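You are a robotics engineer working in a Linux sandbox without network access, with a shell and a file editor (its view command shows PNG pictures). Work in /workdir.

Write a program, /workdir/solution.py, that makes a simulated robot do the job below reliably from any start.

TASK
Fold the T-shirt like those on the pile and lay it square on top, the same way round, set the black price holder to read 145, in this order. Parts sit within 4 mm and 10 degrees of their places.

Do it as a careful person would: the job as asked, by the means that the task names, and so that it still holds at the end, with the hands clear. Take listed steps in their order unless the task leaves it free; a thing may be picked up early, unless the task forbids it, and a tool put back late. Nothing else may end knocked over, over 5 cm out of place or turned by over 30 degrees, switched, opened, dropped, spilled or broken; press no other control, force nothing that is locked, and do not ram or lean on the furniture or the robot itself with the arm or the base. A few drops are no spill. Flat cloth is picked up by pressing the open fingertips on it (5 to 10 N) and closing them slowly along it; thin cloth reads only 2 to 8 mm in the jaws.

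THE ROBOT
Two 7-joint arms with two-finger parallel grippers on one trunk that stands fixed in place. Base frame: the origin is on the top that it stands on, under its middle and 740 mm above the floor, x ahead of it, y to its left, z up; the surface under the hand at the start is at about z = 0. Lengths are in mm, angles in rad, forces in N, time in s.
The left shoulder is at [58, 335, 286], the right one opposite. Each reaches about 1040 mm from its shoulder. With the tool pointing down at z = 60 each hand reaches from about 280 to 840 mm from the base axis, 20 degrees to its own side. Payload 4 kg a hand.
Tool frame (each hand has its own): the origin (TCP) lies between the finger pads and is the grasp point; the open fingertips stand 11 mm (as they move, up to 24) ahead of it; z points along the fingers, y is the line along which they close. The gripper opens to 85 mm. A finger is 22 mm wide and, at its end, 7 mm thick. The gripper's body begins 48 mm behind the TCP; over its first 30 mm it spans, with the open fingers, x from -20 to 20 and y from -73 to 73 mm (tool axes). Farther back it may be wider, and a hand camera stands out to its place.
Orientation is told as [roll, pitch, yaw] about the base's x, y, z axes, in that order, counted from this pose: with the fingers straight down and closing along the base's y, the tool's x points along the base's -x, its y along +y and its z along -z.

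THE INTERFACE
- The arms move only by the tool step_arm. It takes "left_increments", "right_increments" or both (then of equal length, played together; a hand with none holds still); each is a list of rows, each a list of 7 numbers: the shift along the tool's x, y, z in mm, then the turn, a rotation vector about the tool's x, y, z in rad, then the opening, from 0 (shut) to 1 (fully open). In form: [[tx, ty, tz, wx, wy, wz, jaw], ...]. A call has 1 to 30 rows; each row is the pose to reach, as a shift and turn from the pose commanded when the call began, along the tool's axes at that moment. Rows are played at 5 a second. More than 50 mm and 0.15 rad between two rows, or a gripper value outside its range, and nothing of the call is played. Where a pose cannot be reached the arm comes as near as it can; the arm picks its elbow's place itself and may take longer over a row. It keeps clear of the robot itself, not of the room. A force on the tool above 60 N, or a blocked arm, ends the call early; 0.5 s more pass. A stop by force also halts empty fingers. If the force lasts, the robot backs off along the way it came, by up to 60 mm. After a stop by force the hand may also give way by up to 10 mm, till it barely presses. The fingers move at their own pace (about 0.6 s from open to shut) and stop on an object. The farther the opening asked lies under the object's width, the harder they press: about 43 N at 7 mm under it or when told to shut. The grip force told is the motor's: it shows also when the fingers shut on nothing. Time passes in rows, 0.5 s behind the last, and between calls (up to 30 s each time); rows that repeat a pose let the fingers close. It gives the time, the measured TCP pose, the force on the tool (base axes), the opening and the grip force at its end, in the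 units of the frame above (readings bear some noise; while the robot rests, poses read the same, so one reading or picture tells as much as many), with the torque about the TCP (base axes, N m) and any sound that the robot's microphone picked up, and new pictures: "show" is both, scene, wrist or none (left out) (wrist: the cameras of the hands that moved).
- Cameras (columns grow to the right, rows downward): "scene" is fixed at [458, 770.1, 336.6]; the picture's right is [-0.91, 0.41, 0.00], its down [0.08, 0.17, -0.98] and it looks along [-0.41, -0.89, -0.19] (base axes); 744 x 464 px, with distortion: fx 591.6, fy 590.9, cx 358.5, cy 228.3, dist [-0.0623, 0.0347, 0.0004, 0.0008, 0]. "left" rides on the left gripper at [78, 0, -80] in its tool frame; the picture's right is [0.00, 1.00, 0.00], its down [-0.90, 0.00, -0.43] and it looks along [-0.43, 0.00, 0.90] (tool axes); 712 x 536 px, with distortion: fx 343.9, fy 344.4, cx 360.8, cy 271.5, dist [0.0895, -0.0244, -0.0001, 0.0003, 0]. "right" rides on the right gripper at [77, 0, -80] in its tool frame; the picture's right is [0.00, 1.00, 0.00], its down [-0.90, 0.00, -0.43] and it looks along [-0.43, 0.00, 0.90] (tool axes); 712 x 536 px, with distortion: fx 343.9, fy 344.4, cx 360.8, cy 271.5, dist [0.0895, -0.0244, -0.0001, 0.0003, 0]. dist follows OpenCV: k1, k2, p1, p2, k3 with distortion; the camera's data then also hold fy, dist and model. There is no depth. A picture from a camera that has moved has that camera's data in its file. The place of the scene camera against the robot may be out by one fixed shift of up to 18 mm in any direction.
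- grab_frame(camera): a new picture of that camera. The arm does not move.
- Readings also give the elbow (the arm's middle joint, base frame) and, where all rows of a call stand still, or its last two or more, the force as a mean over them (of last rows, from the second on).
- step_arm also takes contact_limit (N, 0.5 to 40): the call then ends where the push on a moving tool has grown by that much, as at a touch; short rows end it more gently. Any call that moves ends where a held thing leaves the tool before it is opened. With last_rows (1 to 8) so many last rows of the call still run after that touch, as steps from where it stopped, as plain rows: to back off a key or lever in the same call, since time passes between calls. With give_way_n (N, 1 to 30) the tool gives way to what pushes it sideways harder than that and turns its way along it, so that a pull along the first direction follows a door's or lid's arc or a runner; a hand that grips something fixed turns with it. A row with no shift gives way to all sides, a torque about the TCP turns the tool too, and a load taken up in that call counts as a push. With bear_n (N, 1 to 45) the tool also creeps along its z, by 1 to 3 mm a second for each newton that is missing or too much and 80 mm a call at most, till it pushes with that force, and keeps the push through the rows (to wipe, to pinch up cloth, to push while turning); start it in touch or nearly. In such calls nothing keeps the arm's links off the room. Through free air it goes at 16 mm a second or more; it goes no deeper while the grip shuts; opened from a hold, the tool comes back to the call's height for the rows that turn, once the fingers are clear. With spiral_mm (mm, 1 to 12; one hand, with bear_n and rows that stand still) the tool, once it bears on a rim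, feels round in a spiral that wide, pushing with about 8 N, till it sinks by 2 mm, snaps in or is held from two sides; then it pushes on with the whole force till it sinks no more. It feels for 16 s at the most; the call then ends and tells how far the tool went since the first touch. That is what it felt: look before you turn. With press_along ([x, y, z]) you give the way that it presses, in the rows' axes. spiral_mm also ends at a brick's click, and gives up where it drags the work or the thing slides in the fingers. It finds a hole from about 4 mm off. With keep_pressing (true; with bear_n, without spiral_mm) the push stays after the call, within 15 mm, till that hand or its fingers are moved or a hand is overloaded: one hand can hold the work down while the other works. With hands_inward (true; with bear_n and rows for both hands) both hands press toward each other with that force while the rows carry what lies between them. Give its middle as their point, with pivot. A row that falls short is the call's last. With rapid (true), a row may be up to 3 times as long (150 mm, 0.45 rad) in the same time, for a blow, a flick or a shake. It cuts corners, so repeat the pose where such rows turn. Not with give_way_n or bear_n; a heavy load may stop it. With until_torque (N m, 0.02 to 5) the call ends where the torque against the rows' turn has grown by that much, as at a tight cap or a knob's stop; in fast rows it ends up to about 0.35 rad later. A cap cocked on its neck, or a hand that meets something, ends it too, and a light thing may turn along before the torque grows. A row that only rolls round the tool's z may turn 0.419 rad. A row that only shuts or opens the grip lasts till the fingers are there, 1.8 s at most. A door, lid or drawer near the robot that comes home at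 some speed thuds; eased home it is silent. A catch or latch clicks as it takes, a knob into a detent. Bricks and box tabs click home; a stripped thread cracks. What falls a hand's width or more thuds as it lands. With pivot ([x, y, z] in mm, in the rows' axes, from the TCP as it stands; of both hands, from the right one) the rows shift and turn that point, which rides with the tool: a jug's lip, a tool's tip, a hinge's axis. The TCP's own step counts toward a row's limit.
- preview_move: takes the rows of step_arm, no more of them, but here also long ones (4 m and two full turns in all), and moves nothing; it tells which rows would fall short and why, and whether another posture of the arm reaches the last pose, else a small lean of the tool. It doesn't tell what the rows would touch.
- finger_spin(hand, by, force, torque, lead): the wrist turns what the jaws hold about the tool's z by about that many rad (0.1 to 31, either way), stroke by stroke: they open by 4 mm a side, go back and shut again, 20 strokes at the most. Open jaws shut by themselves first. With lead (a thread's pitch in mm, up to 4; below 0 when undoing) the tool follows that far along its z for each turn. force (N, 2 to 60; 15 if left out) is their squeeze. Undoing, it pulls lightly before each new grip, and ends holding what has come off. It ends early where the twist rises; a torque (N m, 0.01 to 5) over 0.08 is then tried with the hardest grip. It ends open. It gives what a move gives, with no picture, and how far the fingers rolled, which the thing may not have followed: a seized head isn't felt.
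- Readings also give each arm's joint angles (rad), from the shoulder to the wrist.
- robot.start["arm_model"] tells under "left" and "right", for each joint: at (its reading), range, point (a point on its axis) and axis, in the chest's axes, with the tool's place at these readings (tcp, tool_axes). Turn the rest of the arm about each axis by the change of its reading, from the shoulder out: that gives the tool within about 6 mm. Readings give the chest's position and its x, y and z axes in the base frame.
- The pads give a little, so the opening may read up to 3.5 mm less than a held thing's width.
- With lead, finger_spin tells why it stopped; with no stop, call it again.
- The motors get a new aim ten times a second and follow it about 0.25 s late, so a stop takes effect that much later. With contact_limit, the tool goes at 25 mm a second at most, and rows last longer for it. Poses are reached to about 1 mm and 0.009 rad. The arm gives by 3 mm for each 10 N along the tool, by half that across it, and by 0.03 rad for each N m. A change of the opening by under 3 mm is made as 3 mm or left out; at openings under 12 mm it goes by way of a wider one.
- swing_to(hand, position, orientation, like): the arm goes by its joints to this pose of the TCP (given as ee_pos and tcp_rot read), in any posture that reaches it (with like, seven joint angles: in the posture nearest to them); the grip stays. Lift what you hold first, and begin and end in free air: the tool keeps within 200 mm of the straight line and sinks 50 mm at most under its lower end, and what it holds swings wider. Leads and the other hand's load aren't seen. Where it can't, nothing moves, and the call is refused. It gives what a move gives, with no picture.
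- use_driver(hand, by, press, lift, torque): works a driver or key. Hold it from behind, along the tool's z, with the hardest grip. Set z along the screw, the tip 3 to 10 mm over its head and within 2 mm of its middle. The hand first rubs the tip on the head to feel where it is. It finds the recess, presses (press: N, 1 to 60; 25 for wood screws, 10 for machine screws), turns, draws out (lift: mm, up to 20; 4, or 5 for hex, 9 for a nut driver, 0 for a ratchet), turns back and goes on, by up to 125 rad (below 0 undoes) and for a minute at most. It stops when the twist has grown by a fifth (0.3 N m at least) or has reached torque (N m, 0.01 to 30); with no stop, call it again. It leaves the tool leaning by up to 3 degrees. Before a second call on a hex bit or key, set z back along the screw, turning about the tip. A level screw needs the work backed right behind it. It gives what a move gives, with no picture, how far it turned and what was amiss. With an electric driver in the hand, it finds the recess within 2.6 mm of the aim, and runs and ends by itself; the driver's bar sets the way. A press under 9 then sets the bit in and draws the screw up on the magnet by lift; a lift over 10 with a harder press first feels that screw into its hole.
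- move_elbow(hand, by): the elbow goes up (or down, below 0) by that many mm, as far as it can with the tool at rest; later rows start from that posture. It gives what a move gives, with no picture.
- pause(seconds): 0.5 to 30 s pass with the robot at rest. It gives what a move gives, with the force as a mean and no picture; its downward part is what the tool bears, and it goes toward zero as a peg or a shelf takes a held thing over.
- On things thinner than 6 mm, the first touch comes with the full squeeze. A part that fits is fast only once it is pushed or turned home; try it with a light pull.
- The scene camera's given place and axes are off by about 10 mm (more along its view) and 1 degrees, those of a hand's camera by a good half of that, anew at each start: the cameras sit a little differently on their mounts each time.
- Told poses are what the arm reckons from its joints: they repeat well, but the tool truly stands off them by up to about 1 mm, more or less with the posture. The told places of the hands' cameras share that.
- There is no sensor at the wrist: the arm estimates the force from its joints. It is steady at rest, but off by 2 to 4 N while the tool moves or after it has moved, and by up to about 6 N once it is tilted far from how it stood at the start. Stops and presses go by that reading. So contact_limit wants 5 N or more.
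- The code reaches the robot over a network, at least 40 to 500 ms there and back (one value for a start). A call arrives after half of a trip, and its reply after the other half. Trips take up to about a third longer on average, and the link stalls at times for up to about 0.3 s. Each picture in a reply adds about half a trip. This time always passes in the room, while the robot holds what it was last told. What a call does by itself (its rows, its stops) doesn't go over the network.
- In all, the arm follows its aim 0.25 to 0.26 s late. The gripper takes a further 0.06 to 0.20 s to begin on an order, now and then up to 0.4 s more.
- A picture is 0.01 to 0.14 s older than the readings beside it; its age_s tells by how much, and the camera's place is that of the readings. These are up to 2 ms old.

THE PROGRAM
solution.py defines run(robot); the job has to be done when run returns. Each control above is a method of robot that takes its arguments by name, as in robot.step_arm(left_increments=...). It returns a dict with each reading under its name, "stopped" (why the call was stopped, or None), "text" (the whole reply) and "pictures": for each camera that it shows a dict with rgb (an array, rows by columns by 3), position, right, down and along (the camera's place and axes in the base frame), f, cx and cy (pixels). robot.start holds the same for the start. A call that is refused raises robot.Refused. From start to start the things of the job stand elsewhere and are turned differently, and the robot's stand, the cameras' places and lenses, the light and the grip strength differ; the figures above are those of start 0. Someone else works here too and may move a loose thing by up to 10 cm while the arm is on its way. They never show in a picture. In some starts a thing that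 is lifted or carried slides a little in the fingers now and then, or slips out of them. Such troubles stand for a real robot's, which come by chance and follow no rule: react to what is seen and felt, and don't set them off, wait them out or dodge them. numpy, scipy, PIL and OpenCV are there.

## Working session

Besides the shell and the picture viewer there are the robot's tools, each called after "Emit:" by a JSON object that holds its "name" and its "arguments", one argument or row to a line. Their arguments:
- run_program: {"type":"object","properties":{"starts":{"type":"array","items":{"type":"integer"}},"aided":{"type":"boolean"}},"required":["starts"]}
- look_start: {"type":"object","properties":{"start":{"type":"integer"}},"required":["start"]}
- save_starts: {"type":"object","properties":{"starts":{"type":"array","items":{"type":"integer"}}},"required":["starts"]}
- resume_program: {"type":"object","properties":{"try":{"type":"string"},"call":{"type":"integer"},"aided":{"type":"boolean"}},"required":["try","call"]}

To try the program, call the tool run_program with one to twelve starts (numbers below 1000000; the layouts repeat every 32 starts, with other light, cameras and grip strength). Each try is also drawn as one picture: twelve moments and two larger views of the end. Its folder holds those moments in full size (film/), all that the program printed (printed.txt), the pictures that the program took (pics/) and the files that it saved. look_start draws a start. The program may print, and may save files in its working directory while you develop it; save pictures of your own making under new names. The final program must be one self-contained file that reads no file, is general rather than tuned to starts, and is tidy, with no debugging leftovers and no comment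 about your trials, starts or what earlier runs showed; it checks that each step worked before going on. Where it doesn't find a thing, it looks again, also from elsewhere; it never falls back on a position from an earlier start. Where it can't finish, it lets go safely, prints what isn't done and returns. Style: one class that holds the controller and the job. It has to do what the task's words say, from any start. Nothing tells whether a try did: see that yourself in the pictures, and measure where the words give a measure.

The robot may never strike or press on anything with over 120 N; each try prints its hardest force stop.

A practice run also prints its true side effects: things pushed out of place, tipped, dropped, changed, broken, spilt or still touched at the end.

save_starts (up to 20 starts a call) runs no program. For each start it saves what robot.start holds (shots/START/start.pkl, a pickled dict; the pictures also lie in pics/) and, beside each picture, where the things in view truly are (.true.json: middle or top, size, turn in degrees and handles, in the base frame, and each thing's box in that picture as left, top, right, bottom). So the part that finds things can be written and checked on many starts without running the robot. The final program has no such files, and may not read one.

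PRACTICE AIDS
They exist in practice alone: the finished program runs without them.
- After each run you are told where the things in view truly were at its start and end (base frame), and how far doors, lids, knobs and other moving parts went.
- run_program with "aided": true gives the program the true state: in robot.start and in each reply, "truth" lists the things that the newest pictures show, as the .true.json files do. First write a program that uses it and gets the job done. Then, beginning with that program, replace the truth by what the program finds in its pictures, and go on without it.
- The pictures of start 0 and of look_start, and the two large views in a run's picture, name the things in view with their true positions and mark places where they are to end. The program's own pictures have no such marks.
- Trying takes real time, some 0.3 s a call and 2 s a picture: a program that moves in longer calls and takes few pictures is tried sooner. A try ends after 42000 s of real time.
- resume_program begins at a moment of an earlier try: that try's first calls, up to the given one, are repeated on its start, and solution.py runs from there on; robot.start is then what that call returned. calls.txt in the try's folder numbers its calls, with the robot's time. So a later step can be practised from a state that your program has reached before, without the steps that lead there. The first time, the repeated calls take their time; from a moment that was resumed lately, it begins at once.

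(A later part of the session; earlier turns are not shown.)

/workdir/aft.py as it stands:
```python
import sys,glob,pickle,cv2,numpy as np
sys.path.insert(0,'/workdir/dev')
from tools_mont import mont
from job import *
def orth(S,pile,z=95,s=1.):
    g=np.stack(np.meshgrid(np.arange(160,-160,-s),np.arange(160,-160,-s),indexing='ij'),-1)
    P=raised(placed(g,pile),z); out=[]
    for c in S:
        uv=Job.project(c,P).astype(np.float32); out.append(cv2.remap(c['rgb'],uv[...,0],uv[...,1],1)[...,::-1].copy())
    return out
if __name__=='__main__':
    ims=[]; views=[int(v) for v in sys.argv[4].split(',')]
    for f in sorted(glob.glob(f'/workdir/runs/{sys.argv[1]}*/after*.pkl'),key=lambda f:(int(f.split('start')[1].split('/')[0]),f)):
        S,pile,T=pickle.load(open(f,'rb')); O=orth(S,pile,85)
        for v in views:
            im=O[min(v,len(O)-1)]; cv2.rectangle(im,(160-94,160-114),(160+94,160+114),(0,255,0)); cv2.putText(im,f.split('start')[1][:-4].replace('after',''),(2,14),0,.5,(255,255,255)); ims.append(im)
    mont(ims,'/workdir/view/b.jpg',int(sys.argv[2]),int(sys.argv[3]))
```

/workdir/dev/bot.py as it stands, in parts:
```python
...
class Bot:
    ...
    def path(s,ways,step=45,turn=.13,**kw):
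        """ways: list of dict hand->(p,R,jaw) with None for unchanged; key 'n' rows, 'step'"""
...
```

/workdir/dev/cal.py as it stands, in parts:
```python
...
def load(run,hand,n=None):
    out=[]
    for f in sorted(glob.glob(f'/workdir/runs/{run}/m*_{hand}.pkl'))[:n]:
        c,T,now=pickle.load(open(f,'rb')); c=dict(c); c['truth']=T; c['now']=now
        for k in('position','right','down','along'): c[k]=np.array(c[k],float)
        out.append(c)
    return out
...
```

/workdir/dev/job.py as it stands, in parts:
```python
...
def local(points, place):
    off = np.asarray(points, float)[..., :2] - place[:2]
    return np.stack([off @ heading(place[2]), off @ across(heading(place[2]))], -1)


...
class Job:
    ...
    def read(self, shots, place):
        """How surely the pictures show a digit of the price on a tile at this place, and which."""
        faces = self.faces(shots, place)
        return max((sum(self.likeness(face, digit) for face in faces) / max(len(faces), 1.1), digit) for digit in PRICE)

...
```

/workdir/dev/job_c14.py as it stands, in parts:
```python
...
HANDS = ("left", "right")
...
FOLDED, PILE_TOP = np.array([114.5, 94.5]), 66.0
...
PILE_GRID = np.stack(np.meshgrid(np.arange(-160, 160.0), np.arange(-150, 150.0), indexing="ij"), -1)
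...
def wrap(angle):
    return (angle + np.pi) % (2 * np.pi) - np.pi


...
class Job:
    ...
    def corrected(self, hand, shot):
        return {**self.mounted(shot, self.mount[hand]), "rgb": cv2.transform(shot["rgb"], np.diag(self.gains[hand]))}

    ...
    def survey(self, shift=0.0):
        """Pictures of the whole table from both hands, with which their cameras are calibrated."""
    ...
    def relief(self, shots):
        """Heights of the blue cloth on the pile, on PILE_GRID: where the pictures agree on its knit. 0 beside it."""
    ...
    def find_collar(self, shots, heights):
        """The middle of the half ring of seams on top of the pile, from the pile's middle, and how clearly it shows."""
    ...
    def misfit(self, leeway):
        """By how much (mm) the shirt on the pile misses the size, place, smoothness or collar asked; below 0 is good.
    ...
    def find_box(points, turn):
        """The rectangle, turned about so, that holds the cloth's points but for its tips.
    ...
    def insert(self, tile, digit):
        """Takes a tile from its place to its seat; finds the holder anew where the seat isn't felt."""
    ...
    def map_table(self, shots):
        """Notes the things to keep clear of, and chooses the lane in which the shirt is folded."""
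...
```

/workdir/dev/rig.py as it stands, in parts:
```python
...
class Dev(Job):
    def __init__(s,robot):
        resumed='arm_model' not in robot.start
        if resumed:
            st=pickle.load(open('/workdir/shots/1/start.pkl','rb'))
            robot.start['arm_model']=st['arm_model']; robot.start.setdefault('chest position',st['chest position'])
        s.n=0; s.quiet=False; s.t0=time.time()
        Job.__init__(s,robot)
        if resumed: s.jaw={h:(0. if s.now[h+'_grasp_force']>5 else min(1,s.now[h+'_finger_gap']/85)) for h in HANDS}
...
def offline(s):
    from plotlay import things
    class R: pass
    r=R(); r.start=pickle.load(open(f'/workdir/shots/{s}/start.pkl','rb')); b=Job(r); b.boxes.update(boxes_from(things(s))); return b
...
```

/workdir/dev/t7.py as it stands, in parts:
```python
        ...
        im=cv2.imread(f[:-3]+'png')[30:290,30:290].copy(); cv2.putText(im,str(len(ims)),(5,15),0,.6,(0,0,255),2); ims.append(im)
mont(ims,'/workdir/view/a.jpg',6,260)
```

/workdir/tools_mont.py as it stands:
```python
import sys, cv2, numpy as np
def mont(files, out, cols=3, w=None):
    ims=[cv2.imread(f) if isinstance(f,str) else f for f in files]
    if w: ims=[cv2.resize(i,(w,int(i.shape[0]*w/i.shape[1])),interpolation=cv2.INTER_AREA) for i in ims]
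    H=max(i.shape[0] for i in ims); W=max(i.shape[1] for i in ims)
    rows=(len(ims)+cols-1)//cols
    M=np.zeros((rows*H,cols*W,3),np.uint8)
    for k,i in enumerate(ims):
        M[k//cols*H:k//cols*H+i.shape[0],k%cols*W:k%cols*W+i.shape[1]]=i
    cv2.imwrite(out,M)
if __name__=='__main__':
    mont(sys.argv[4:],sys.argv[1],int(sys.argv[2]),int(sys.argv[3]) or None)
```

Emit:
{"name": "run_program", "arguments": {
  "starts": [417,418,420,422,423,424,426,427,429,431,432,437]
}}

```text
start 417: the program ran to its end; ended at 1095 s after 423 calls; force stops 0; side effects: none; picture: runs/056_start417/film.png
truly, at the start (base frame, mm): blue t-shirt middle [322.0, -200.0, 35.0], its own corners (two of the hem, then the upper outer ends) [[366.0, -207.0, 1.0], [316.0, -227.0, 2.0], [206.0, -210.0, 1.0], [362.0, -142.0, 1.0]], the middle of its top edge [292.0, -199.0, 56.0], 18% lying open; price holder middle [264.0, -480.0, 19.0], turned -119.0 degrees; number tile middle [434.0, -516.0, 35.0], turned 76.0 degrees; number tile middle [366.0, -540.0, 35.0], turned 76.0 degrees; number tile middle [414.0, -594.0, 35.0], turned 76.0 degrees; number board middle [352.0, -536.0, 8.0], turned 76.0 degrees; folded t-shirt middle [328.0, 86.0, 58.0], turned 56.0 degrees; folded t-shirt middle [331.0, 84.0, 37.0], turned 57.0 degrees; folded t-shirt middle [329.0, 88.0, 16.0], turned 56.0 degrees; shirt board middle [328.0, 88.0, 3.0], turned 56.0 degrees
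truly, at the end (base frame, mm): blue t-shirt middle [333.0, 80.0, 83.0], its own corners (two of the hem, then the upper outer ends) [[255.0, 81.0, 77.0], [308.0, 155.0, 80.0], [265.0, 127.0, 75.0], [318.0, 106.0, 76.0]], the middle of its top edge [234.0, 139.0, 70.0], 30% lying open; price holder middle [263.0, -479.0, 19.0], turned -119.0 degrees; number tile middle [232.0, -518.0, 44.0], turned 61.0 degrees; number tile middle [255.0, -476.0, 46.0], turned 61.0 degrees; number tile middle [278.0, -434.0, 47.0], turned 61.0 degrees; number board middle [351.0, -536.0, 8.0], turned 76.0 degrees; brown duster middle [194.0, 347.0, 12.0], its own corners [[230.0, 286.0, 3.0], [239.0, 303.0, 5.0], [258.0, 306.0, 3.0], [242.0, 292.0, 20.0]], 30% lying open

start 418: the program ran to its end; ended at 1477 s after 536 calls; force stops 0; side effects: none; picture: runs/056_start418/film.png
truly, at the start (base frame, mm): blue t-shirt middle [296.0, -200.0, 35.0], its own corners (two of the hem, then the upper outer ends) [[252.0, -193.0, 1.0], [302.0, -173.0, 2.0], [411.0, -191.0, 1.0], [256.0, -258.0, 1.0]], the middle of its top edge [325.0, -201.0, 56.0], 18% lying open; price holder middle [296.0, -507.0, 18.0], turned -55.0 degrees; number tile middle [452.0, -518.0, 35.0], turned 91.0 degrees; number tile middle [393.0, -559.0, 35.0], turned 91.0 degrees; number tile middle [454.0, -598.0, 35.0], turned 91.0 degrees; number board middle [378.0, -559.0, 8.0], turned 91.0 degrees; folded t-shirt middle [289.0, 84.0, 58.0], turned 112.0 degrees; folded t-shirt middle [292.0, 85.0, 37.0], turned 112.0 degrees; folded t-shirt middle [283.0, 88.0, 16.0], turned 111.0 degrees; shirt board middle [287.0, 85.0, 3.0], turned 112.0 degrees; facecloth middle [154.0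, -730.0, 24.0], its own corners [[175.0, -798.0, 18.0], [119.0, -743.0, 3.0], [85.0, -780.0, 9.0], [270.0, -663.0, 13.0]], 21% lying open
truly, at the end (base frame, mm): blue t-shirt middle [293.0, 90.0, 84.0], its own corners (two of the hem, then the upper outer ends) [[236.0, 38.0, 75.0], [212.0, 115.0, 83.0], [255.0, 46.0, 93.0], [320.0, 52.0, 79.0]], the middle of its top edge [186.0, 53.0, 70.0], 28% lying open; price holder middle [296.0, -507.0, 18.0], turned -55.0 degrees; number tile middle [323.0, -546.0, 47.0], turned 126.0 degrees; number tile middle [296.0, -506.0, 46.0], turned 125.0 degrees; number tile middle [269.0, -468.0, 45.0], turned 125.0 degrees; number board middle [378.0, -559.0, 8.0], turned 91.0 degrees; brown duster middle [194.0, 347.0, 12.0], its own corners [[230.0, 286.0, 3.0], [239.0, 303.0, 5.0], [258.0, 306.0, 3.0], [242.0, 292.0, 20.0]], 30% lying open

start 420: the program ran to its end; ended at 3079 s after 1027 calls; force stops 0; side effects: none; picture: runs/056_start420/film.png
truly, at the start (base frame, mm): blue t-shirt middle [322.0, -200.0, 35.0], its own corners (two of the hem, then the upper outer ends) [[366.0, -207.0, 1.0], [316.0, -227.0, 2.0], [206.0, -209.0, 1.0], [362.0, -142.0, 1.0]], the middle of its top edge [292.0, -199.0, 56.0], 18% lying open; price holder middle [266.0, -497.0, 17.0], turned 29.0 degrees; number tile middle [448.0, -511.0, 35.0], turned 96.0 degrees; number tile middle [392.0, -556.0, 35.0], turned 96.0 degrees; number tile middle [456.0, -590.0, 35.0], turned 96.0 degrees; number board middle [377.0, -558.0, 8.0], turned 96.0 degrees; folded t-shirt middle [297.0, 65.0, 58.0], turned 78.0 degrees; folded t-shirt middle [300.0, 64.0, 37.0], turned 78.0 degrees; folded t-shirt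 middle [294.0, 75.0, 16.0], turned 77.0 degrees; shirt board middle [296.0, 67.0, 3.0], turned 77.0 degrees
truly, at the end (base frame, mm): blue t-shirt middle [305.0, 60.0, 84.0], its own corners (two of the hem, then the upper outer ends) [[228.0, 28.0, 73.0], [259.0, 129.0, 73.0], [275.0, 56.0, 74.0], [292.0, 11.0, 77.0]], the middle of its top edge [197.0, 93.0, 70.0], 27% lying open; price holder middle [263.0, -497.0, 17.0], turned 30.0 degrees; number tile middle [220.0, -521.0, 43.0], turned 30.0 degrees; number tile middle [261.0, -498.0, 45.0], turned 30.0 degrees; number tile middle [303.0, -474.0, 47.0], turned 29.0 degrees; number board middle [377.0, -558.0, 8.0], turned 95.0 degrees; brown duster middle [194.0, 347.0, 12.0], its own corners [[230.0, 287.0, 3.0], [239.0, 304.0, 5.0], [258.0, 306.0, 3.0], [242.0, 292.0, 20.0]], 30% lying open

start 422: the program ran to its end; ended at 3449 s after 1248 calls; force stops 0; side effects: none; picture: runs/056_start422/film.png
truly, at the start (base frame, mm): blue t-shirt middle [300.0, -197.0, 32.0], its own corners (two of the hem, then the upper outer ends) [[304.0, -276.0, 1.0], [295.0, -204.0, 1.0], [398.0, -148.0, 1.0], [223.0, -252.0, 1.0]], the middle of its top edge [322.0, -113.0, 5.0], 20% lying open; price holder middle [271.0, -472.0, 18.0], turned 170.0 degrees; number tile middle [406.0, -509.0, 35.0], turned 83.0 degrees; number tile middle [342.0, -542.0, 35.0], turned 83.0 degrees; number tile middle [397.0, -588.0, 35.0], turned 83.0 degrees; folded t-shirt middle [334.0, 128.0, 58.0], turned 63.0 degrees; number board middle [327.0, -540.0, 8.0], turned 83.0 degrees; folded t-shirt middle [337.0, 126.0, 37.0], turned 64.0 degrees; shirt board middle [334.0, 130.0, 3.0],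 turned 63.0 degrees; facecloth middle [154.0, -730.0, 24.0], its own corners [[175.0, -798.0, 18.0], [119.0, -743.0, 3.0], [85.0, -780.0, 9.0], [270.0, -663.0, 13.0]], 21% lying open
truly, at the end (base frame, mm): blue t-shirt middle [343.0, 118.0, 86.0], its own corners (two of the hem, then the upper outer ends) [[250.0, 101.0, 80.0], [328.0, 193.0, 82.0], [308.0, 106.0, 78.0], [318.0, 85.0, 85.0]], the middle of its top edge [239.0, 167.0, 70.0], 27% lying open; price holder middle [277.0, -484.0, 18.0], turned 178.0 degrees; number tile middle [229.0, -482.0, 45.0], turned -2.0 degrees; number tile middle [275.0, -484.0, 46.0], turned -2.0 degrees; number tile middle [324.0, -485.0, 47.0], turned -2.0 degrees; number board middle [327.0, -540.0, 8.0], turned 83.0 degrees

start 423: the program ran to its end; ended at 1475 s after 499 calls; force stops 0; side effects: none; picture: runs/056_start423/film.png
truly, at the start (base frame, mm): blue t-shirt middle [296.0, -200.0, 35.0], its own corners (two of the hem, then the upper outer ends) [[252.0, -193.0, 1.0], [302.0, -173.0, 2.0], [411.0, -191.0, 1.0], [256.0, -258.0, 1.0]], the middle of its top edge [325.0, -201.0, 56.0], 18% lying open; price holder middle [270.0, -498.0, 17.0], turned 41.0 degrees; number tile middle [438.0, -508.0, 35.0], turned 95.0 degrees; number tile middle [382.0, -553.0, 35.0], turned 95.0 degrees; number tile middle [445.0, -588.0, 35.0], turned 95.0 degrees; number board middle [367.0, -554.0, 8.0], turned 95.0 degrees; folded t-shirt middle [355.0, 95.0, 58.0], turned 101.0 degrees; folded t-shirt middle [359.0, 95.0, 37.0], turned 102.0 degrees; folded t-shirt middle [349.0, 93.0, 16.0], turned 100.0 degrees; shirt board middle [354.0, 96.0, 3.0], turned 101.0 degrees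; facecloth middle [154.0, -730.0, 24.0], its own corners [[175.0, -798.0, 18.0], [119.0, -743.0, 3.0], [85.0, -780.0, 9.0], [270.0, -663.0, 13.0]], 21% lying open
truly, at the end (base frame, mm): blue t-shirt middle [364.0, 100.0, 86.0], its own corners (two of the hem, then the upper outer ends) [[320.0, 20.0, 77.0], [284.0, 153.0, 75.0], [328.0, 134.0, 79.0], [368.0, 40.0, 86.0]], the middle of its top edge [254.0, 85.0, 73.0], 28% lying open; price holder middle [270.0, -498.0, 17.0], turned 40.0 degrees; number tile middle [232.0, -530.0, 44.0], turned 40.0 degrees; number tile middle [266.0, -496.0, 45.0], turned 40.0 degrees; number tile middle [306.0, -467.0, 47.0], turned 40.0 degrees; number board middle [367.0, -554.0, 8.0], turned 95.0 degrees

start 424: the program ran to its end; ended at 876 s after 317 calls; force stops 0; side effects: none; picture: runs/056_start424/film.png
truly, at the start (base frame, mm): blue t-shirt middle [318.0, -203.0, 32.0], its own corners (two of the hem, then the upper outer ends) [[314.0, -124.0, 1.0], [323.0, -196.0, 1.0], [220.0, -252.0, 1.0], [395.0, -148.0, 1.0]], the middle of its top edge [296.0, -287.0, 5.0], 20% lying open; price holder middle [272.0, -499.0, 18.0], turned -148.0 degrees; number tile middle [425.0, -520.0, 35.0], turned 91.0 degrees; number tile middle [366.0, -561.0, 35.0], turned 91.0 degrees; number tile middle [427.0, -600.0, 35.0], turned 91.0 degrees; folded t-shirt middle [358.0, 62.0, 58.0], turned 76.0 degrees; folded t-shirt middle [361.0, 61.0, 37.0], turned 77.0 degrees; number board middle [351.0, -561.0, 8.0], turned 91.0 degrees; folded t-shirt middle [356.0, 71.0, 16.0], turned 75.0 degrees; shirt board middle [357.0, 64.0, 3.0], turned 76.0 degrees
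truly, at the end (base frame, mm): blue t-shirt middle [367.0, 62.0, 84.0], its own corners (two of the hem, then the upper outer ends) [[310.0, 19.0, 76.0], [341.0, 124.0, 75.0], [290.0, 106.0, 81.0], [335.0, 10.0, 81.0]], the middle of its top edge [249.0, 99.0, 69.0], 31% lying open; price holder middle [273.0, -499.0, 18.0], turned -148.0 degrees; number tile middle [231.0, -525.0, 44.0], turned 31.0 degrees; number tile middle [272.0, -499.0, 46.0], turned 32.0 degrees; number tile middle [313.0, -474.0, 47.0], turned 32.0 degrees; number board middle [351.0, -561.0, 8.0], turned 91.0 degrees; brown duster middle [194.0, 347.0, 12.0], its own corners [[230.0, 287.0, 3.0], [239.0, 304.0, 5.0], [258.0, 306.0, 3.0], [242.0, 292.0, 20.0]], 30% lying open

start 426: the program ran to its end; ended at 982 s after 342 calls; force stops 0; side effects: none; picture: runs/056_start426/film.png
truly, at the start (base frame, mm): blue t-shirt middle [296.0, -200.0, 35.0], its own corners (two of the hem, then the upper outer ends) [[252.0, -193.0, 1.0], [302.0, -173.0, 2.0], [412.0, -191.0, 1.0], [256.0, -258.0, 1.0]], the middle of its top edge [325.0, -201.0, 56.0], 18% lying open; price holder middle [308.0, -475.0, 17.0], turned 172.0 degrees; number tile middle [459.0, -499.0, 35.0], turned 101.0 degrees; number tile middle [407.0, -549.0, 35.0], turned 101.0 degrees; number tile middle [474.0, -578.0, 35.0], turned 101.0 degrees; number board middle [392.0, -552.0, 8.0], turned 101.0 degrees; folded t-shirt middle [301.0, 140.0, 58.0], turned 79.0 degrees; folded t-shirt middle [304.0, 139.0, 37.0], turned 79.0 degrees; folded t-shirt middle [298.0, 151.0, 16.0], turned 78.0 degrees; shirt board middle [300.0, 142.0, 3.0], turned 78.0 degrees
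truly, at the end (base frame, mm): blue t-shirt middle [312.0, 135.0, 85.0], its own corners (two of the hem, then the upper outer ends) [[226.0, 117.0, 81.0], [282.0, 209.0, 75.0], [251.0, 134.0, 79.0], [293.0, 135.0, 78.0]], the middle of its top edge [207.0, 165.0, 74.0], 28% lying open; price holder middle [309.0, -474.0, 17.0], turned 173.0 degrees; number tile middle [355.0, -478.0, 47.0], turned 173.0 degrees; number tile middle [307.0, -471.0, 45.0], turned 173.0 degrees; number tile middle [260.0, -466.0, 43.0], turned 173.0 degrees; number board middle [394.0, -552.0, 8.0], turned 101.0 degrees; brown duster middle [194.0, 347.0, 12.0], its own corners [[230.0, 287.0, 3.0], [239.0, 304.0, 5.0], [258.0, 306.0, 3.0], [242.0, 292.0, 20.0]], 30% lying open

start 427: the program ran to its end; ended at 884 s after 324 calls; force stops 0; side effects: none; picture: runs/056_start427/film.png
truly, at the start (base frame, mm): blue t-shirt middle [296.0, -200.0, 35.0], its own corners (two of the hem, then the upper outer ends) [[252.0, -193.0, 1.0], [302.0, -173.0, 2.0], [411.0, -191.0, 1.0], [256.0, -258.0, 1.0]], the middle of its top edge [325.0, -201.0, 56.0], 18% lying open; price holder middle [261.0, -529.0, 17.0], turned 51.0 degrees; number tile middle [433.0, -507.0, 35.0], turned 97.0 degrees; number tile middle [379.0, -555.0, 35.0], turned 97.0 degrees; number tile middle [443.0, -587.0, 35.0], turned 97.0 degrees; folded t-shirt middle [378.0, 68.0, 58.0], turned 99.0 degrees; folded t-shirt middle [382.0, 68.0, 37.0], turned 100.0 degrees; folded t-shirt middle [371.0, 66.0, 16.0], turned 98.0 degrees; shirt board middle [377.0, 69.0, 3.0], turned 99.0 degrees; number board middle [364.0, -557.0, 8.0], turned 97.0 degrees
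truly, at the end (base frame, mm): blue t-shirt middle [394.0, 57.0, 85.0], its own corners (two of the hem, then the upper outer ends) [[337.0, 9.0, 72.0], [320.0, 121.0, 76.0], [359.0, 55.0, 89.0], [341.0, 61.0, 92.0]], the middle of its top edge [276.0, 40.0, 70.0], 26% lying open; price holder middle [260.0, -529.0, 17.0], turned 51.0 degrees; number tile middle [228.0, -566.0, 43.0], turned 51.0 degrees; number tile middle [259.0, -529.0, 45.0], turned 50.0 degrees; number tile middle [287.0, -490.0, 47.0], turned 51.0 degrees; number board middle [364.0, -557.0, 8.0], turned 98.0 degrees; brown duster middle [194.0, 347.0, 12.0], its own corners [[230.0, 286.0, 3.0], [239.0, 303.0, 5.0], [258.0, 306.0, 3.0], [242.0, 292.0, 20.0]], 30% lying open

start 429: the program ran to its end; ended at 689 s after 279 calls; force stops 0; side effects: none; picture: runs/056_start429/film.png
truly, at the start (base frame, mm): blue t-shirt middle [300.0, -197.0, 32.0], its own corners (two of the hem, then the upper outer ends) [[304.0, -276.0, 1.0], [295.0, -204.0, 1.0], [398.0, -148.0, 1.0], [223.0, -252.0, 1.0]], the middle of its top edge [322.0, -113.0, 5.0], 20% lying open; price holder middle [375.0, -474.0, 17.0], turned 162.0 degrees; number tile middle [474.0, -526.0, 35.0], turned 92.0 degrees; number tile middle [415.0, -568.0, 35.0], turned 92.0 degrees; number tile middle [477.0, -605.0, 35.0], turned 92.0 degrees; folded t-shirt middle [328.0, 106.0, 58.0], turned 88.0 degrees; folded t-shirt middle [332.0, 105.0, 37.0], turned 89.0 degrees; number board middle [400.0, -568.0, 8.0], turned 92.0 degrees; folded t-shirt middle [324.0, 112.0, 16.0], turned 87.0 degrees; shirt board middle [327.0, 107.0, 3.0], turned 88.0 degrees; facecloth middle [154.0, -730.0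, 24.0], its own corners [[175.0, -798.0, 18.0], [119.0, -743.0, 3.0], [85.0, -780.0, 9.0], [270.0, -663.0, 13.0]], 21% lying open
truly, at the end (base frame, mm): blue t-shirt middle [340.0, 107.0, 86.0], its own corners (two of the hem, then the upper outer ends) [[284.0, 17.0, 73.0], [286.0, 143.0, 71.0], [289.0, 106.0, 76.0], [366.0, 79.0, 87.0]], the middle of its top edge [221.0, 95.0, 70.0], 29% lying open; price holder middle [376.0, -474.0, 17.0], turned 162.0 degrees; number tile middle [422.0, -484.0, 47.0], turned 162.0 degrees; number tile middle [377.0, -469.0, 45.0], turned 162.0 degrees; number tile middle [332.0, -456.0, 43.0], turned 162.0 degrees; number board middle [402.0, -569.0, 8.0], turned 92.0 degrees; brown duster middle [194.0, 347.0, 12.0], its own corners [[230.0, 286.0, 3.0], [239.0, 303.0, 5.0], [258.0, 306.0, 3.0], [242.0, 292.0, 20.0]], 30% lying open

start 431: the program ran to its end; ended at 1441 s after 539 calls; force stops 0; side effects: none; picture: runs/056_start431/film.png
truly, at the start (base frame, mm): blue t-shirt middle [296.0, -200.0, 35.0], its own corners (two of the hem, then the upper outer ends) [[252.0, -193.0, 1.0], [302.0, -173.0, 2.0], [412.0, -191.0, 1.0], [256.0, -258.0, 1.0]], the middle of its top edge [325.0, -201.0, 56.0], 18% lying open; price holder middle [300.0, -490.0, 18.0], turned -41.0 degrees; number tile middle [450.0, -503.0, 35.0], turned 99.0 degrees; number tile middle [397.0, -552.0, 35.0], turned 99.0 degrees; number tile middle [462.0, -582.0, 35.0], turned 99.0 degrees; folded t-shirt middle [348.0, 78.0, 58.0], turned 105.0 degrees; number board middle [382.0, -554.0, 8.0], turned 99.0 degrees; folded t-shirt middle [352.0, 79.0, 37.0], turned 106.0 degrees; folded t-shirt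 middle [342.0, 77.0, 16.0], turned 105.0 degrees; shirt board middle [347.0, 79.0, 3.0], turned 105.0 degrees
truly, at the end (base frame, mm): blue t-shirt middle [359.0, 76.0, 86.0], its own corners (two of the hem, then the upper outer ends) [[300.0, 21.0, 76.0], [296.0, 112.0, 75.0], [307.0, 37.0, 79.0], [397.0, 44.0, 85.0]], the middle of its top edge [252.0, 28.0, 70.0], 25% lying open; price holder middle [300.0, -490.0, 18.0], turned -41.0 degrees; number tile middle [335.0, -519.0, 47.0], turned 139.0 degrees; number tile middle [300.0, -489.0, 46.0], turned 139.0 degrees; number tile middle [266.0, -457.0, 44.0], turned 139.0 degrees; number board middle [382.0, -554.0, 8.0], turned 99.0 degrees

start 432: the program ran to its end; ended at 793 s after 295 calls; force stops 0; side effects: none; picture: runs/056_start432/film.png
truly, at the start (base frame, mm): blue t-shirt middle [300.0, -197.0, 32.0], its own corners (two of the hem, then the upper outer ends) [[304.0, -276.0, 1.0], [295.0, -204.0, 1.0], [398.0, -148.0, 1.0], [223.0, -252.0, 1.0]], the middle of its top edge [322.0, -113.0, 5.0], 20% lying open; price holder middle [276.0, -514.0, 19.0], turned -80.0 degrees; number tile middle [452.0, -513.0, 35.0], turned 78.0 degrees; number tile middle [385.0, -541.0, 35.0], turned 78.0 degrees; number tile middle [436.0, -592.0, 35.0], turned 78.0 degrees; number board middle [370.0, -538.0, 8.0], turned 78.0 degrees; folded t-shirt middle [363.0, 115.0, 58.0], turned 101.0 degrees; folded t-shirt middle [367.0, 115.0, 37.0], turned 101.0 degrees; folded t-shirt middle [356.0, 112.0, 16.0], turned 100.0 degrees; shirt board middle [362.0, 116.0, 3.0], turned 101.0 degrees
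truly, at the end (base frame, mm): blue t-shirt middle [376.0, 114.0, 85.0], its own corners (two of the hem, then the upper outer ends) [[320.0, 76.0, 78.0], [318.0, 157.0, 84.0], [358.0, 126.0, 76.0], [384.0, 58.0, 85.0]], the middle of its top edge [263.0, 93.0, 70.0], 30% lying open; price holder middle [276.0, -516.0, 19.0], turned -80.0 degrees; number tile middle [281.0, -563.0, 47.0], turned 100.0 degrees; number tile middle [276.0, -516.0, 47.0], turned 100.0 degrees; number tile middle [268.0, -468.0, 47.0], turned 100.0 degrees; number board middle [370.0, -538.0, 8.0], turned 79.0 degrees; brown duster middle [194.0, 347.0, 12.0], its own corners [[230.0, 286.0, 3.0], [239.0, 303.0, 5.0], [258.0, 306.0, 3.0], [242.0, 292.0, 20.0]], 30% lying open

start 437: the program ran to its end; ended at 1349 s after 455 calls; force stops 0; side effects: none; picture: runs/056_start437/film.png
truly, at the start (base frame, mm): blue t-shirt middle [204.0, -200.0, 35.0], its own corners (two of the hem, then the upper outer ends) [[248.0, -207.0, 1.0], [198.0, -227.0, 2.0], [88.0, -209.0, 1.0], [244.0, -142.0, 1.0]], the middle of its top edge [175.0, -199.0, 56.0], 18% lying open; price holder middle [216.0, 141.0, 18.0], turned 139.0 degrees; number tile middle [65.0, 116.0, 35.0], turned -88.0 degrees; number tile middle [124.0, 157.0, 35.0], turned -88.0 degrees; number tile middle [63.0, 195.0, 35.0], turned -88.0 degrees; orange round plug middle [629.0, 55.0, 12.0], turned -90.0 degrees; facecloth middle [346.0, 330.0, 24.0], its own corners [[325.0, 398.0, 18.0], [381.0, 343.0, 3.0], [414.0, 380.0, 9.0], [230.0, 263.0, 13.0]], 21% lying open; green narrow plug middle [627.0, 116.0, 12.0], turned -90.0 degrees; first lead board middle [606.0, 130.0, 3.0],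 turned -90.0 degrees; blue narrow plug middle [627.0, 177.0, 12.0], turned -90.0 degrees
truly, at the end (base frame, mm): blue t-shirt middle [105.0, -538.0, 85.0], its own corners (two of the hem, then the upper outer ends) [[178.0, -511.0, 76.0], [165.0, -603.0, 78.0], [89.0, -628.0, 88.0], [132.0, -533.0, 76.0]], the middle of its top edge [216.0, -569.0, 70.0], 28% lying open; price holder middle [217.0, 141.0, 18.0], turned 140.0 degrees; number tile middle [182.0, 172.0, 47.0], turned -40.0 degrees; number tile middle [219.0, 141.0, 46.0], turned -40.0 degrees; facecloth middle [346.0, 330.0, 24.0], its own corners [[325.0, 398.0, 18.0], [381.0, 343.0, 3.0], [414.0, 380.0, 9.0], [230.0, 263.0, 13.0]], 21% lying open; yellow lead middle [567.0, -501.0, 9.0]; red lead middle [567.0, -562.0, 9.0]; folded t-shirt middle [123.0, -544.0, 58.0], turned -101.0 degrees; white lead middle [567.0, -622.0, 9.0]; yellow round plug middle [629.0, -518.0, 12.0], turned -90.0 degrees; folded t-shirt middle [120.0, -542.0, 37.0], turned -100.0 degrees; second lead board middle [606.0, -565.0, 3.0], turned -90.0 degrees; red narrow plug middle [627.0, -579.0, 12.0], turned -90.0 degrees; folded t-shirt middle [126.0, -554.0, 16.0], turned -102.0 degrees; brown duster middle [306.0, -747.0, 12.0], its own corners [[270.0, -687.0, 3.0], [261.0, -704.0, 5.0], [242.0, -706.0, 3.0], [258.0, -692.0, 20.0]], 30% lying open; shirt board middle [124.0, -545.0, 3.0], turned -101.0 degrees
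```

```bash
cd /workdir/runs; for d in 056_*; do echo $d $(stat -c %y $d/calls.txt | cut -c12-19) $(ls $d/pics/*.png | wc -l) "$(cat $d/printed.txt | head -5 | cut -c1-200)"; done; ls 056_start429/pics | grep png | tr '\n' ' '; ls 056_start429/film
```

```text
056_start417 00:00:00 107 
056_start418 00:00:00 125 
056_start420 00:00:00 250 
056_start422 00:00:00 305 
056_start423 00:00:00 123 
056_start424 00:00:00 87 
056_start426 00:00:00 91 
056_start427 00:00:00 87 
056_start429 00:00:00 81 
056_start431 00:00:00 127 
056_start432 00:00:00 87 
056_start437 00:00:00 112 
000_left.png 000_right.png 000_scene.png 002_left.png 003_right.png 006_left.png 007_right.png 009_left.png 010_right.png 013_left.png 014_right.png 016_left.png 017_right.png 020_left.png 021_right.png 034_left.png 036_left.png 052_right.png 054_right.png 070_left.png 071_right.png 085_left.png 086_right.png 102_left.png 103_right.png 116_left.png 117_right.png 128_left.png 129_right.png 136_left.png 137_right.png 144_left.png 145_right.png 148_left.png 151_left.png 153_left.png 177_left.png 180_left.png 182_left.png 184_left.png 186_left.png 190_right.png 192_right.png 195_right.png 197_right.png 199_right.png 202_right.png 204_right.png 207_right.png 209_right.png 212_right.png 215_right.png 229_right.png 231_right.png 233_right.png 236_right.png 238_right.png 240_right.png 244_right.png 246_right.png 248_right.png 250_right.png 252_right.png 266_right.png 268_right.png 270_right.png 274_right.png 276_right.png 278_right.png 281_right.png 283_right.png 286_right.png 288_right.png 290_right.png 303_right.png 305_right.png 308_right.png 311_right.png 315_right.png 317_right.png 319_right.png 00_0s.png
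01_57s.png
02_93s.png
03_112s.png
04_143s.png
05_189s.png
06_239s.png
07_304s.png
08_379s.png
09_445s.png
10_554s.png
11_689s.png
```

View /workdir/runs/056_start429/film.png

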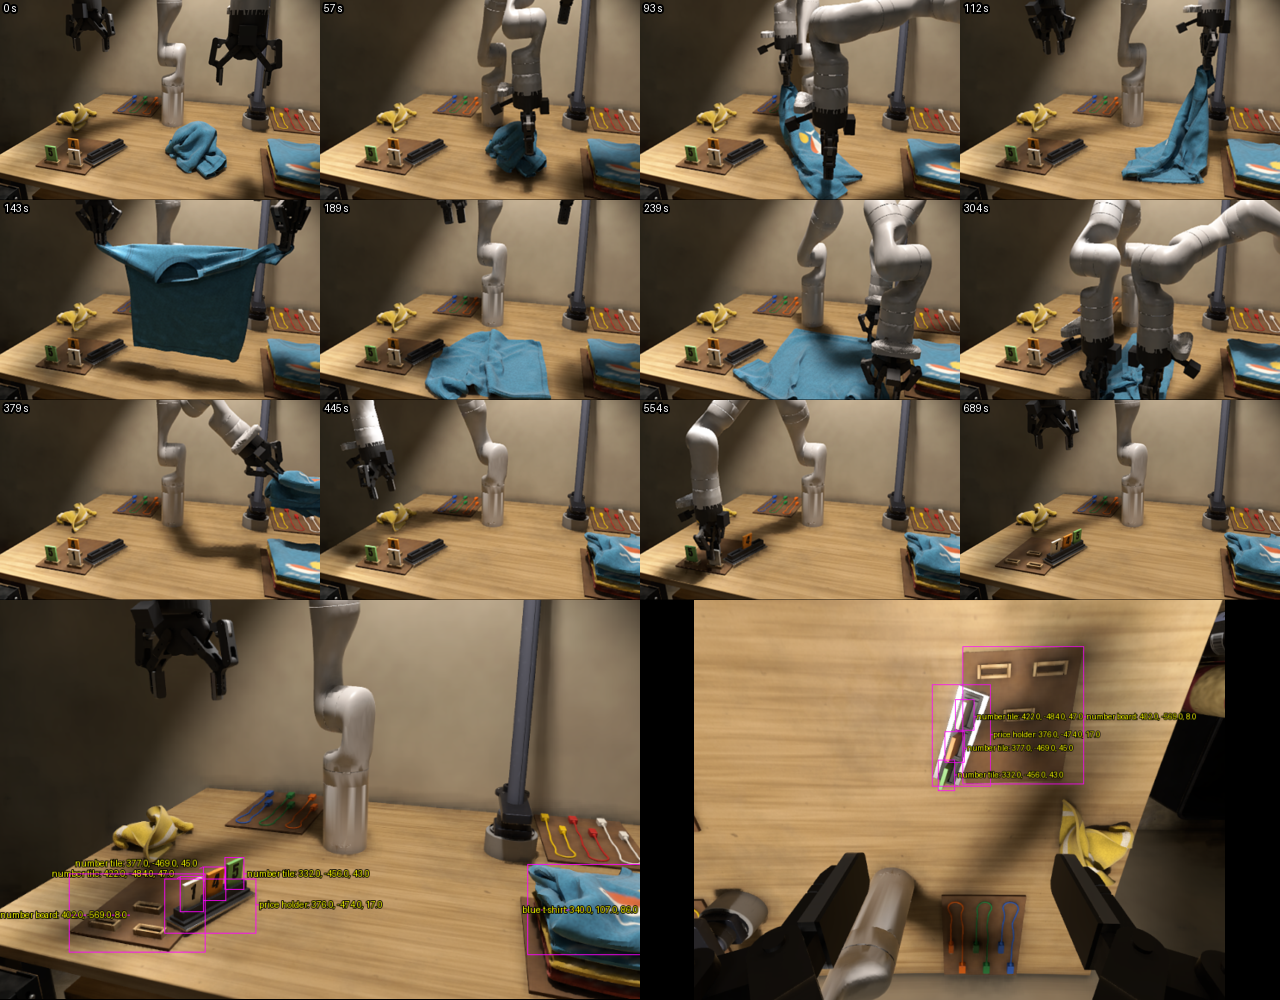

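```bash
cd /workdir/dev; cat > t66.py <<'E'
import glob,pickle,sys,numpy as np
from job import *
for d in sorted(sum([glob.glob(f'/workdir/runs/{r}_start*') for r in sys.argv[1:]],[])):
    if 'PRICE True' not in open(d+'/log.txt').read(): continue
    F=sorted(glob.glob(d+'/m[0-9]*.pkl'),key=lambda f:int(f.split('/m')[-1].split('_')[0]))
    T=pickle.load(open(F[-1],'rb'))[1]
    H=[t for t in T if t['name']=='price holder'][0]; L=[t for t in T if t['name']=='number tile']
    p=np.r_[H['centre'][:2],np.radians(H['yaw'])]
    print(d[-12:],'H z',H['centre'][2],'tilt',H['tilt'],sorted((local(t['centre'],p).round(1).tolist(),t['centre'][2]-H['centre'][2],t['tilt']) for t in L))
print(H); print(L[0])
E
python3 t66.py 048 049 050 052 053 055
```

```text
048_start195 H z 17.0 tilt 2 [([-48.3, -0.0], 27.0, 2), ([-0.9, -1.1], 28.0, 2), ([46.3, -0.2], 30.0, 2)]
048_start203 H z 17.0 tilt 4 [([-50.2, 3.1], 26.0, 8), ([-1.0, 4.4], 28.0, 11), ([45.1, 3.1], 30.0, 6)]
048_start207 H z 18.0 tilt 3 [([-48.1, 1.1], 25.0, 3), ([-1.3, 1.5], 27.0, 4), ([46.2, 2.5], 29.0, 3)]
048_start210 H z 17.0 tilt 3 [([-46.0, 0.3], 30.0, 3), ([2.2, 0.6], 28.0, 3), ([50.3, 0.9], 26.0, 3)]
048_start212 H z 18.0 tilt 5 [([-47.0, -3.1], 30.0, 6), ([1.7, -5.8], 27.0, 13), ([48.2, -4.9], 25.0, 10)]
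048_start214 H z 18.0 tilt 3 [([-48.9, -4.1], 26.0, 11), ([-1.5, -4.2], 27.0, 11), ([46.0, -0.1], 30.0, 3)]
048_start217 H z 17.0 tilt 3 [([-48.4, 2.3], 26.0, 6), ([-0.8, 0.7], 28.0, 3), ([46.8, 0.4], 30.0, 3)]
048_start221 H z 17.0 tilt 4 [([-48.9, -2.4], 26.0, 6), ([-2.3, -4.6], 28.0, 11), ([46.6, -2.1], 31.0, 6)]
049_start230 H z 18.0 tilt 1 [([-47.7, -0.3], 29.0, 1), ([1.2, -0.8], 28.0, 1), ([46.9, -0.9], 27.0, 1)]
049_start233 H z 17.0 tilt 3 [([-45.2, -1.7], 30.0, 3), ([2.3, -3.9], 28.0, 10), ([48.6, -4.1], 26.0, 10)]
049_start236 H z 17.0 tilt 3 [([-49.7, -0.1], 25.0, 3), ([-1.9, 0.5], 28.0, 3), ([45.3, -0.8], 30.0, 3)]
049_start245 H z 18.0 tilt 3 [([-49.2, -1.2], 26.0, 3), ([-1.8, -4.1], 28.0, 10), ([45.8, -4.1], 29.0, 10)]
050_start256 H z 18.0 tilt 1 [([-47.9, -0.1], 27.0, 1), ([-1.0, -0.2], 28.0, 1), ([47.9, 0.1], 29.0, 1)]
050_start257 H z 18.0 tilt 9 [([-46.2, -7.3], 28.0, 17), ([1.6, -7.1], 27.0, 17), ([48.7, -7.3], 27.0, 17)]
050_start260 H z 17.0 tilt 3 [([-49.6, 0.3], 26.0, 3), ([-1.8, 0.9], 28.0, 3), ([47.0, 1.1], 30.0, 3)]
052_start258 H z 18.0 tilt 1 [([-48.5, 0.5], 27.0, 1), ([-0.3, -2.2], 28.0, 8), ([46.9, 0.6], 29.0, 1)]
052_start262 H z 18.0 tilt 1 [([-46.7, -0.1], 29.0, 1), ([0.0, 0.0], 28.0, 1), ([49.6, 0.6], 27.0, 1)]
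052_start289 H z 18.0 tilt 10 [([-47.1, -7.8], 29.0, 18), ([2.1, -8.0], 27.0, 18), ([48.2, -6.5], 26.0, 12)]
053_start322 H z 18.0 tilt 1 [([-48.8, 0.9], 27.0, 1), ([0.0, 0.0], 28.0, 1), ([47.2, 0.3], 29.0, 1)]
053_start324 H z 17.0 tilt 3 [([-48.8, 0.7], 26.0, 3), ([-1.7, 1.0], 28.0, 3), ([46.1, 0.7], 30.0, 3)]
053_start326 H z 18.0 tilt 1 [([-46.9, 0.1], 29.0, 1), ([0.8, 1.2], 28.0, 1), ([48.8, 0.3], 27.0, 1)]
053_start327 H z 17.0 tilt 2 [([-48.3, 0.9], 27.0, 2), ([0.5, 3.6], 28.0, 10), ([46.8, 0.4], 30.0, 2)]
053_start330 H z 17.0 tilt 4 [([-46.0, -2.6], 30.0, 7), ([2.6, -4.7], 28.0, 12), ([49.9, -4.0], 26.0, 8)]
053_start333 H z 17.0 tilt 4 [([-46.0, -3.6], 30.0, 8), ([1.5, -4.8], 28.0, 12), ([49.5, -4.7], 26.0, 12)]
053_start336 H z 19.0 tilt 0 [([-47.7, 0.3], 28.0, 0), ([-0.2, -1.0], 28.0, 4), ([47.7, -0.3], 28.0, 0)]
053_start343 H z 19.0 tilt 0 [([-47.0, -0.6], 28.0, 0), ([1.0, -1.0], 28.0, 0), ([48.0, -0.3], 28.0, 0)]
055_start387 H z 17.0 tilt 2 [([-48.3, -0.0], 27.0, 2), ([-0.9, -1.1], 28.0, 2), ([46.3, -0.2], 30.0, 2)]
055_start393 H z 17.0 tilt 3 [([-46.3, 0.3], 30.0, 3), ([0.8, -0.5], 28.0, 3), ([49.7, -2.5], 26.0, 7)]
055_start401 H z 18.0 tilt 3 [([-47.5, 0.2], 26.0, 3), ([-1.0, 3.5], 28.0, 10), ([47.3, 2.6], 29.0, 8)]
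055_start403 H z 17.0 tilt 2 [([-45.9, -0.3], 30.0, 2), ([1.9, -0.7], 28.0, 2), ([48.4, -1.6], 26.0, 3)]
055_start412 H z 18.0 tilt 1 [([-45.7, 0.6], 29.0, 1), ([0.3, 3.1], 28.0, 8), ([49.7, 0.9], 27.0, 1)]
055_start415 H z 19.0 tilt 0 [([-48.4, -0.8], 28.0, 0), ([0.0, 0.0], 28.0, 0), ([47.4, 0.5], 28.0, 0)]
{'name': 'price holder', 'centre': [345.0, -513.0, 19.0], 'size': [156.0, 50.0, 26.0], 'yaw': 71.0, 'tilt': 0, 'foot_top_z': [6.0, 32.0]}
{'name': 'number tile', 'centre': [330.0, -559.0, 47.0], 'size': [36.0, 6.0, 58.0], 'yaw': 71.0, 'tilt': 0, 'foot_top_z': [18.0, 76.0]}
```

```bash
cd /workdir/dev; cat > t67.py <<'E'
"""measures the end state of unaided runs from their pictures"""
import glob,json,sys,pickle,os
sys.path.insert(0,'/workdir')
from rig import *
from tools_mont import mont
from aft import orth
def load(d):
    out=[]
    for f in sorted(glob.glob(d+'/pics/*.png'),key=lambda f:int(f.split('/')[-1].split('_')[0])):
        n,h=f.split('/')[-1][:-4].split('_')
        if int(n): out.append((int(n),h,f,{k:np.array(v) if isinstance(v,list) else v for k,v in json.load(open(f[:-3]+'json')).items()}))
    return out
def shot(p): return {**p[3],'rgb':cv2.imread(p[2])[...,::-1].copy(),'open':True}
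def prepare(d):
    P=load(d); b=offline(1); b.boxes={k:v for k,v in b.boxes.items() if k in('foot','pole')}
    if os.path.exists(d+'/state.pkl'): b.__dict__.update(pickle.load(open(d+'/state.pkl','rb'))); return b,P
    Q={h:[shot(p) for p in P[:10] if p[1]==h] for h in HANDS}; b.travel=lambda g:True; b.snapshot=lambda h:Q[h].pop(0)
    b.map_table(b.survey()); pickle.dump({k:getattr(b,k) for k in 'mount gains boxes pile holder board ahead edge wall hem_x lane spot'.split()},open(d+'/state.pkl','wb')); return b,P
def target(c,z):
    d=.987*c['along']-.16*c['down']; return (c['position']+d*(z-c['position'][2])/d[2])[:2]
if __name__=='__main__':
    TR=eval(open(f'truth{sys.argv[1]}.txt').read()); ims=[]; pr=[]; R={}
    job.note=lambda k,a=None,c=None:R.__setitem__(k,a)
    for s,(pile,neck) in TR.items():
        d=f'/workdir/runs/{sys.argv[1]}_start{s}'; b,P=prepare(d)
        a=np.radians(pile[2]+90); b.pile=np.r_[pile[:2],b.pile[2]+wrap(2*(a-b.pile[2]))/2]
        V=[p for p in P[10:] if np.linalg.norm(target(p[3],66)-b.pile[:2])<25]; S=[b.corrected(p[1],shot(p)) for p in V[-5:] if p[0]>V[-1][0]-16]
        Q=[S,[]]; b.views=lambda *a:Q.pop(0); b.grip=lambda *a:0; b.misfit(0); m=R['misfit']
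        H=b.relief(S); pts=PILE_GRID[H>0]; pl,half,fill,ex=b.find_box(PILE_GRID[::2,::2][H[::2,::2]>0],0.); col=b.find_collar(S,H)[0]
        print(s,'views',len(V),len(S),'size',(2*half).round(),'mid',pl[:2].round(),'turn',round(np.degrees(pl[2])),'fill',round(fill,2),'ex',round(ex),'beyond',(pts.max(0)-FOLDED).round(),(-pts.min(0)-FOLDED).round(),'high',m[7]+55,'collar',col,'true',local(neck,b.pile).round(),'M',m.max().round())
        im=orth(S,b.pile,90)[1]; cv2.rectangle(im,(160-94,160-114),(160+94,160+114),(0,255,0)); cv2.putText(im,str(s),(2,14),0,.5,(255,255,255)); ims.append(im)
        pickle.dump((S,b.pile,None),open(d+'/after9.pkl','wb'))
        im=cv2.imread(P[-2][2])[0:400,110:610].copy(); cv2.putText(im,str(s),(2,24),0,.9,(255,255,255),2); pr.append(im)
    mont(ims,'/workdir/view/b.jpg',6,320); mont(pr,'/workdir/view/a.jpg',6,300)
E
cat > truth056.txt <<'E'
{417:((328,86,56),(234,139)),418:((289,84,112),(186,53)),420:((297,65,78),(197,93)),422:((334,128,63),(239,167)),423:((355,95,101),(254,85)),424:((358,62,76),(249,99)),
426:((301,140,79),(207,165)),427:((378,68,99),(276,40)),429:((328,106,88),(221,95)),431:((348,78,105),(252,28)),432:((363,115,101),(263,93)),437:((123,-544,-101),(216,-569))}
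E
time python3 t67.py 056
```

```text
417 views 8 5 size [223. 193.] mid [3. 3.] turn 2 fill 0.96 ex 11 beyond [12. 14.] [-2.  8.] high 38.0 collar [123.  12.] true [108.   9.] M -3.0
418 views 16 5 size [223. 185.] mid [ 2. -4.] turn -1 fill 0.96 ex 12 beyond [10.  0.] [-0. 10.] high 42.0 collar [113.  -2.] true [107. -10.] M -4.0
420 views 32 5 size [219. 183.] mid [ 1. -0.] turn 0 fill 0.97 ex 7 beyond [4. 2.] [-0.  4.] high 42.0 collar [117.  -9.] true [104.  -7.] M -5.0
422 views 32 5 size [216. 187.] mid [-5.  1.] turn -2 fill 0.97 ex 12 beyond [-0.  6.] [2. 0.] high 46.0 collar [111.   6.] true [102.   8.] M -5.0
423 views 16 5 size [216. 189.] mid [-2. -4.] turn 3 fill 0.97 ex 9 beyond [4. 6.] [-0.  8.] high 40.0 collar [118.  -3.] true [101.  -9.] M -5.0
424 views 8 5 size [230. 196.] mid [ 2. -2.] turn 0 fill 0.96 ex 10 beyond [10. 10.] [ 4. 16.] high 42.0 collar [128.  -3.] true [115. -10.] M -4.0
426 views 8 5 size [214. 190.] mid [-2.  2.] turn -4 fill 0.97 ex 9 beyond [0. 6.] [-2.  8.] high 44.0 collar [113.  -7.] true [97. -7.] M -5.0
427 views 8 5 size [218. 184.] mid [-4.  5.] turn 1 fill 0.95 ex 13 beyond [ 4. 14.] [2. 0.] high 46.0 collar [110.  15.] true [105.  12.] M -3.0
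429 views 8 5 size [223. 193.] mid [ 0. -3.] turn 3 fill 0.96 ex 10 beyond [10. 10.] [0. 6.] high 52.0 collar [115.  12.] true [107.  15.] M -3.0
431 views 16 5 size [221. 175.] mid [0. 2.] turn 3 fill 0.97 ex 12 beyond [10. -0.] [-2. -4.] high 44.0 collar [118.  26.] true [106.  23.] M 6.0
432 views 8 5 size [224. 190.] mid [-3.  4.] turn -1 fill 0.97 ex 14 beyond [8. 8.] [4. 6.] high 38.0 collar [125.   5.] true [102.   3.] M -5.0
437 views 16 5 size [217. 187.] mid [-6.  4.] turn 0 fill 0.97 ex 9 beyond [-2. 10.] [4. 2.] high 46.0 collar [103.  -7.] true [96. -7.] M -5.0
real	5m58.826s
user	5m48.581s
sys	0m12.101s
```

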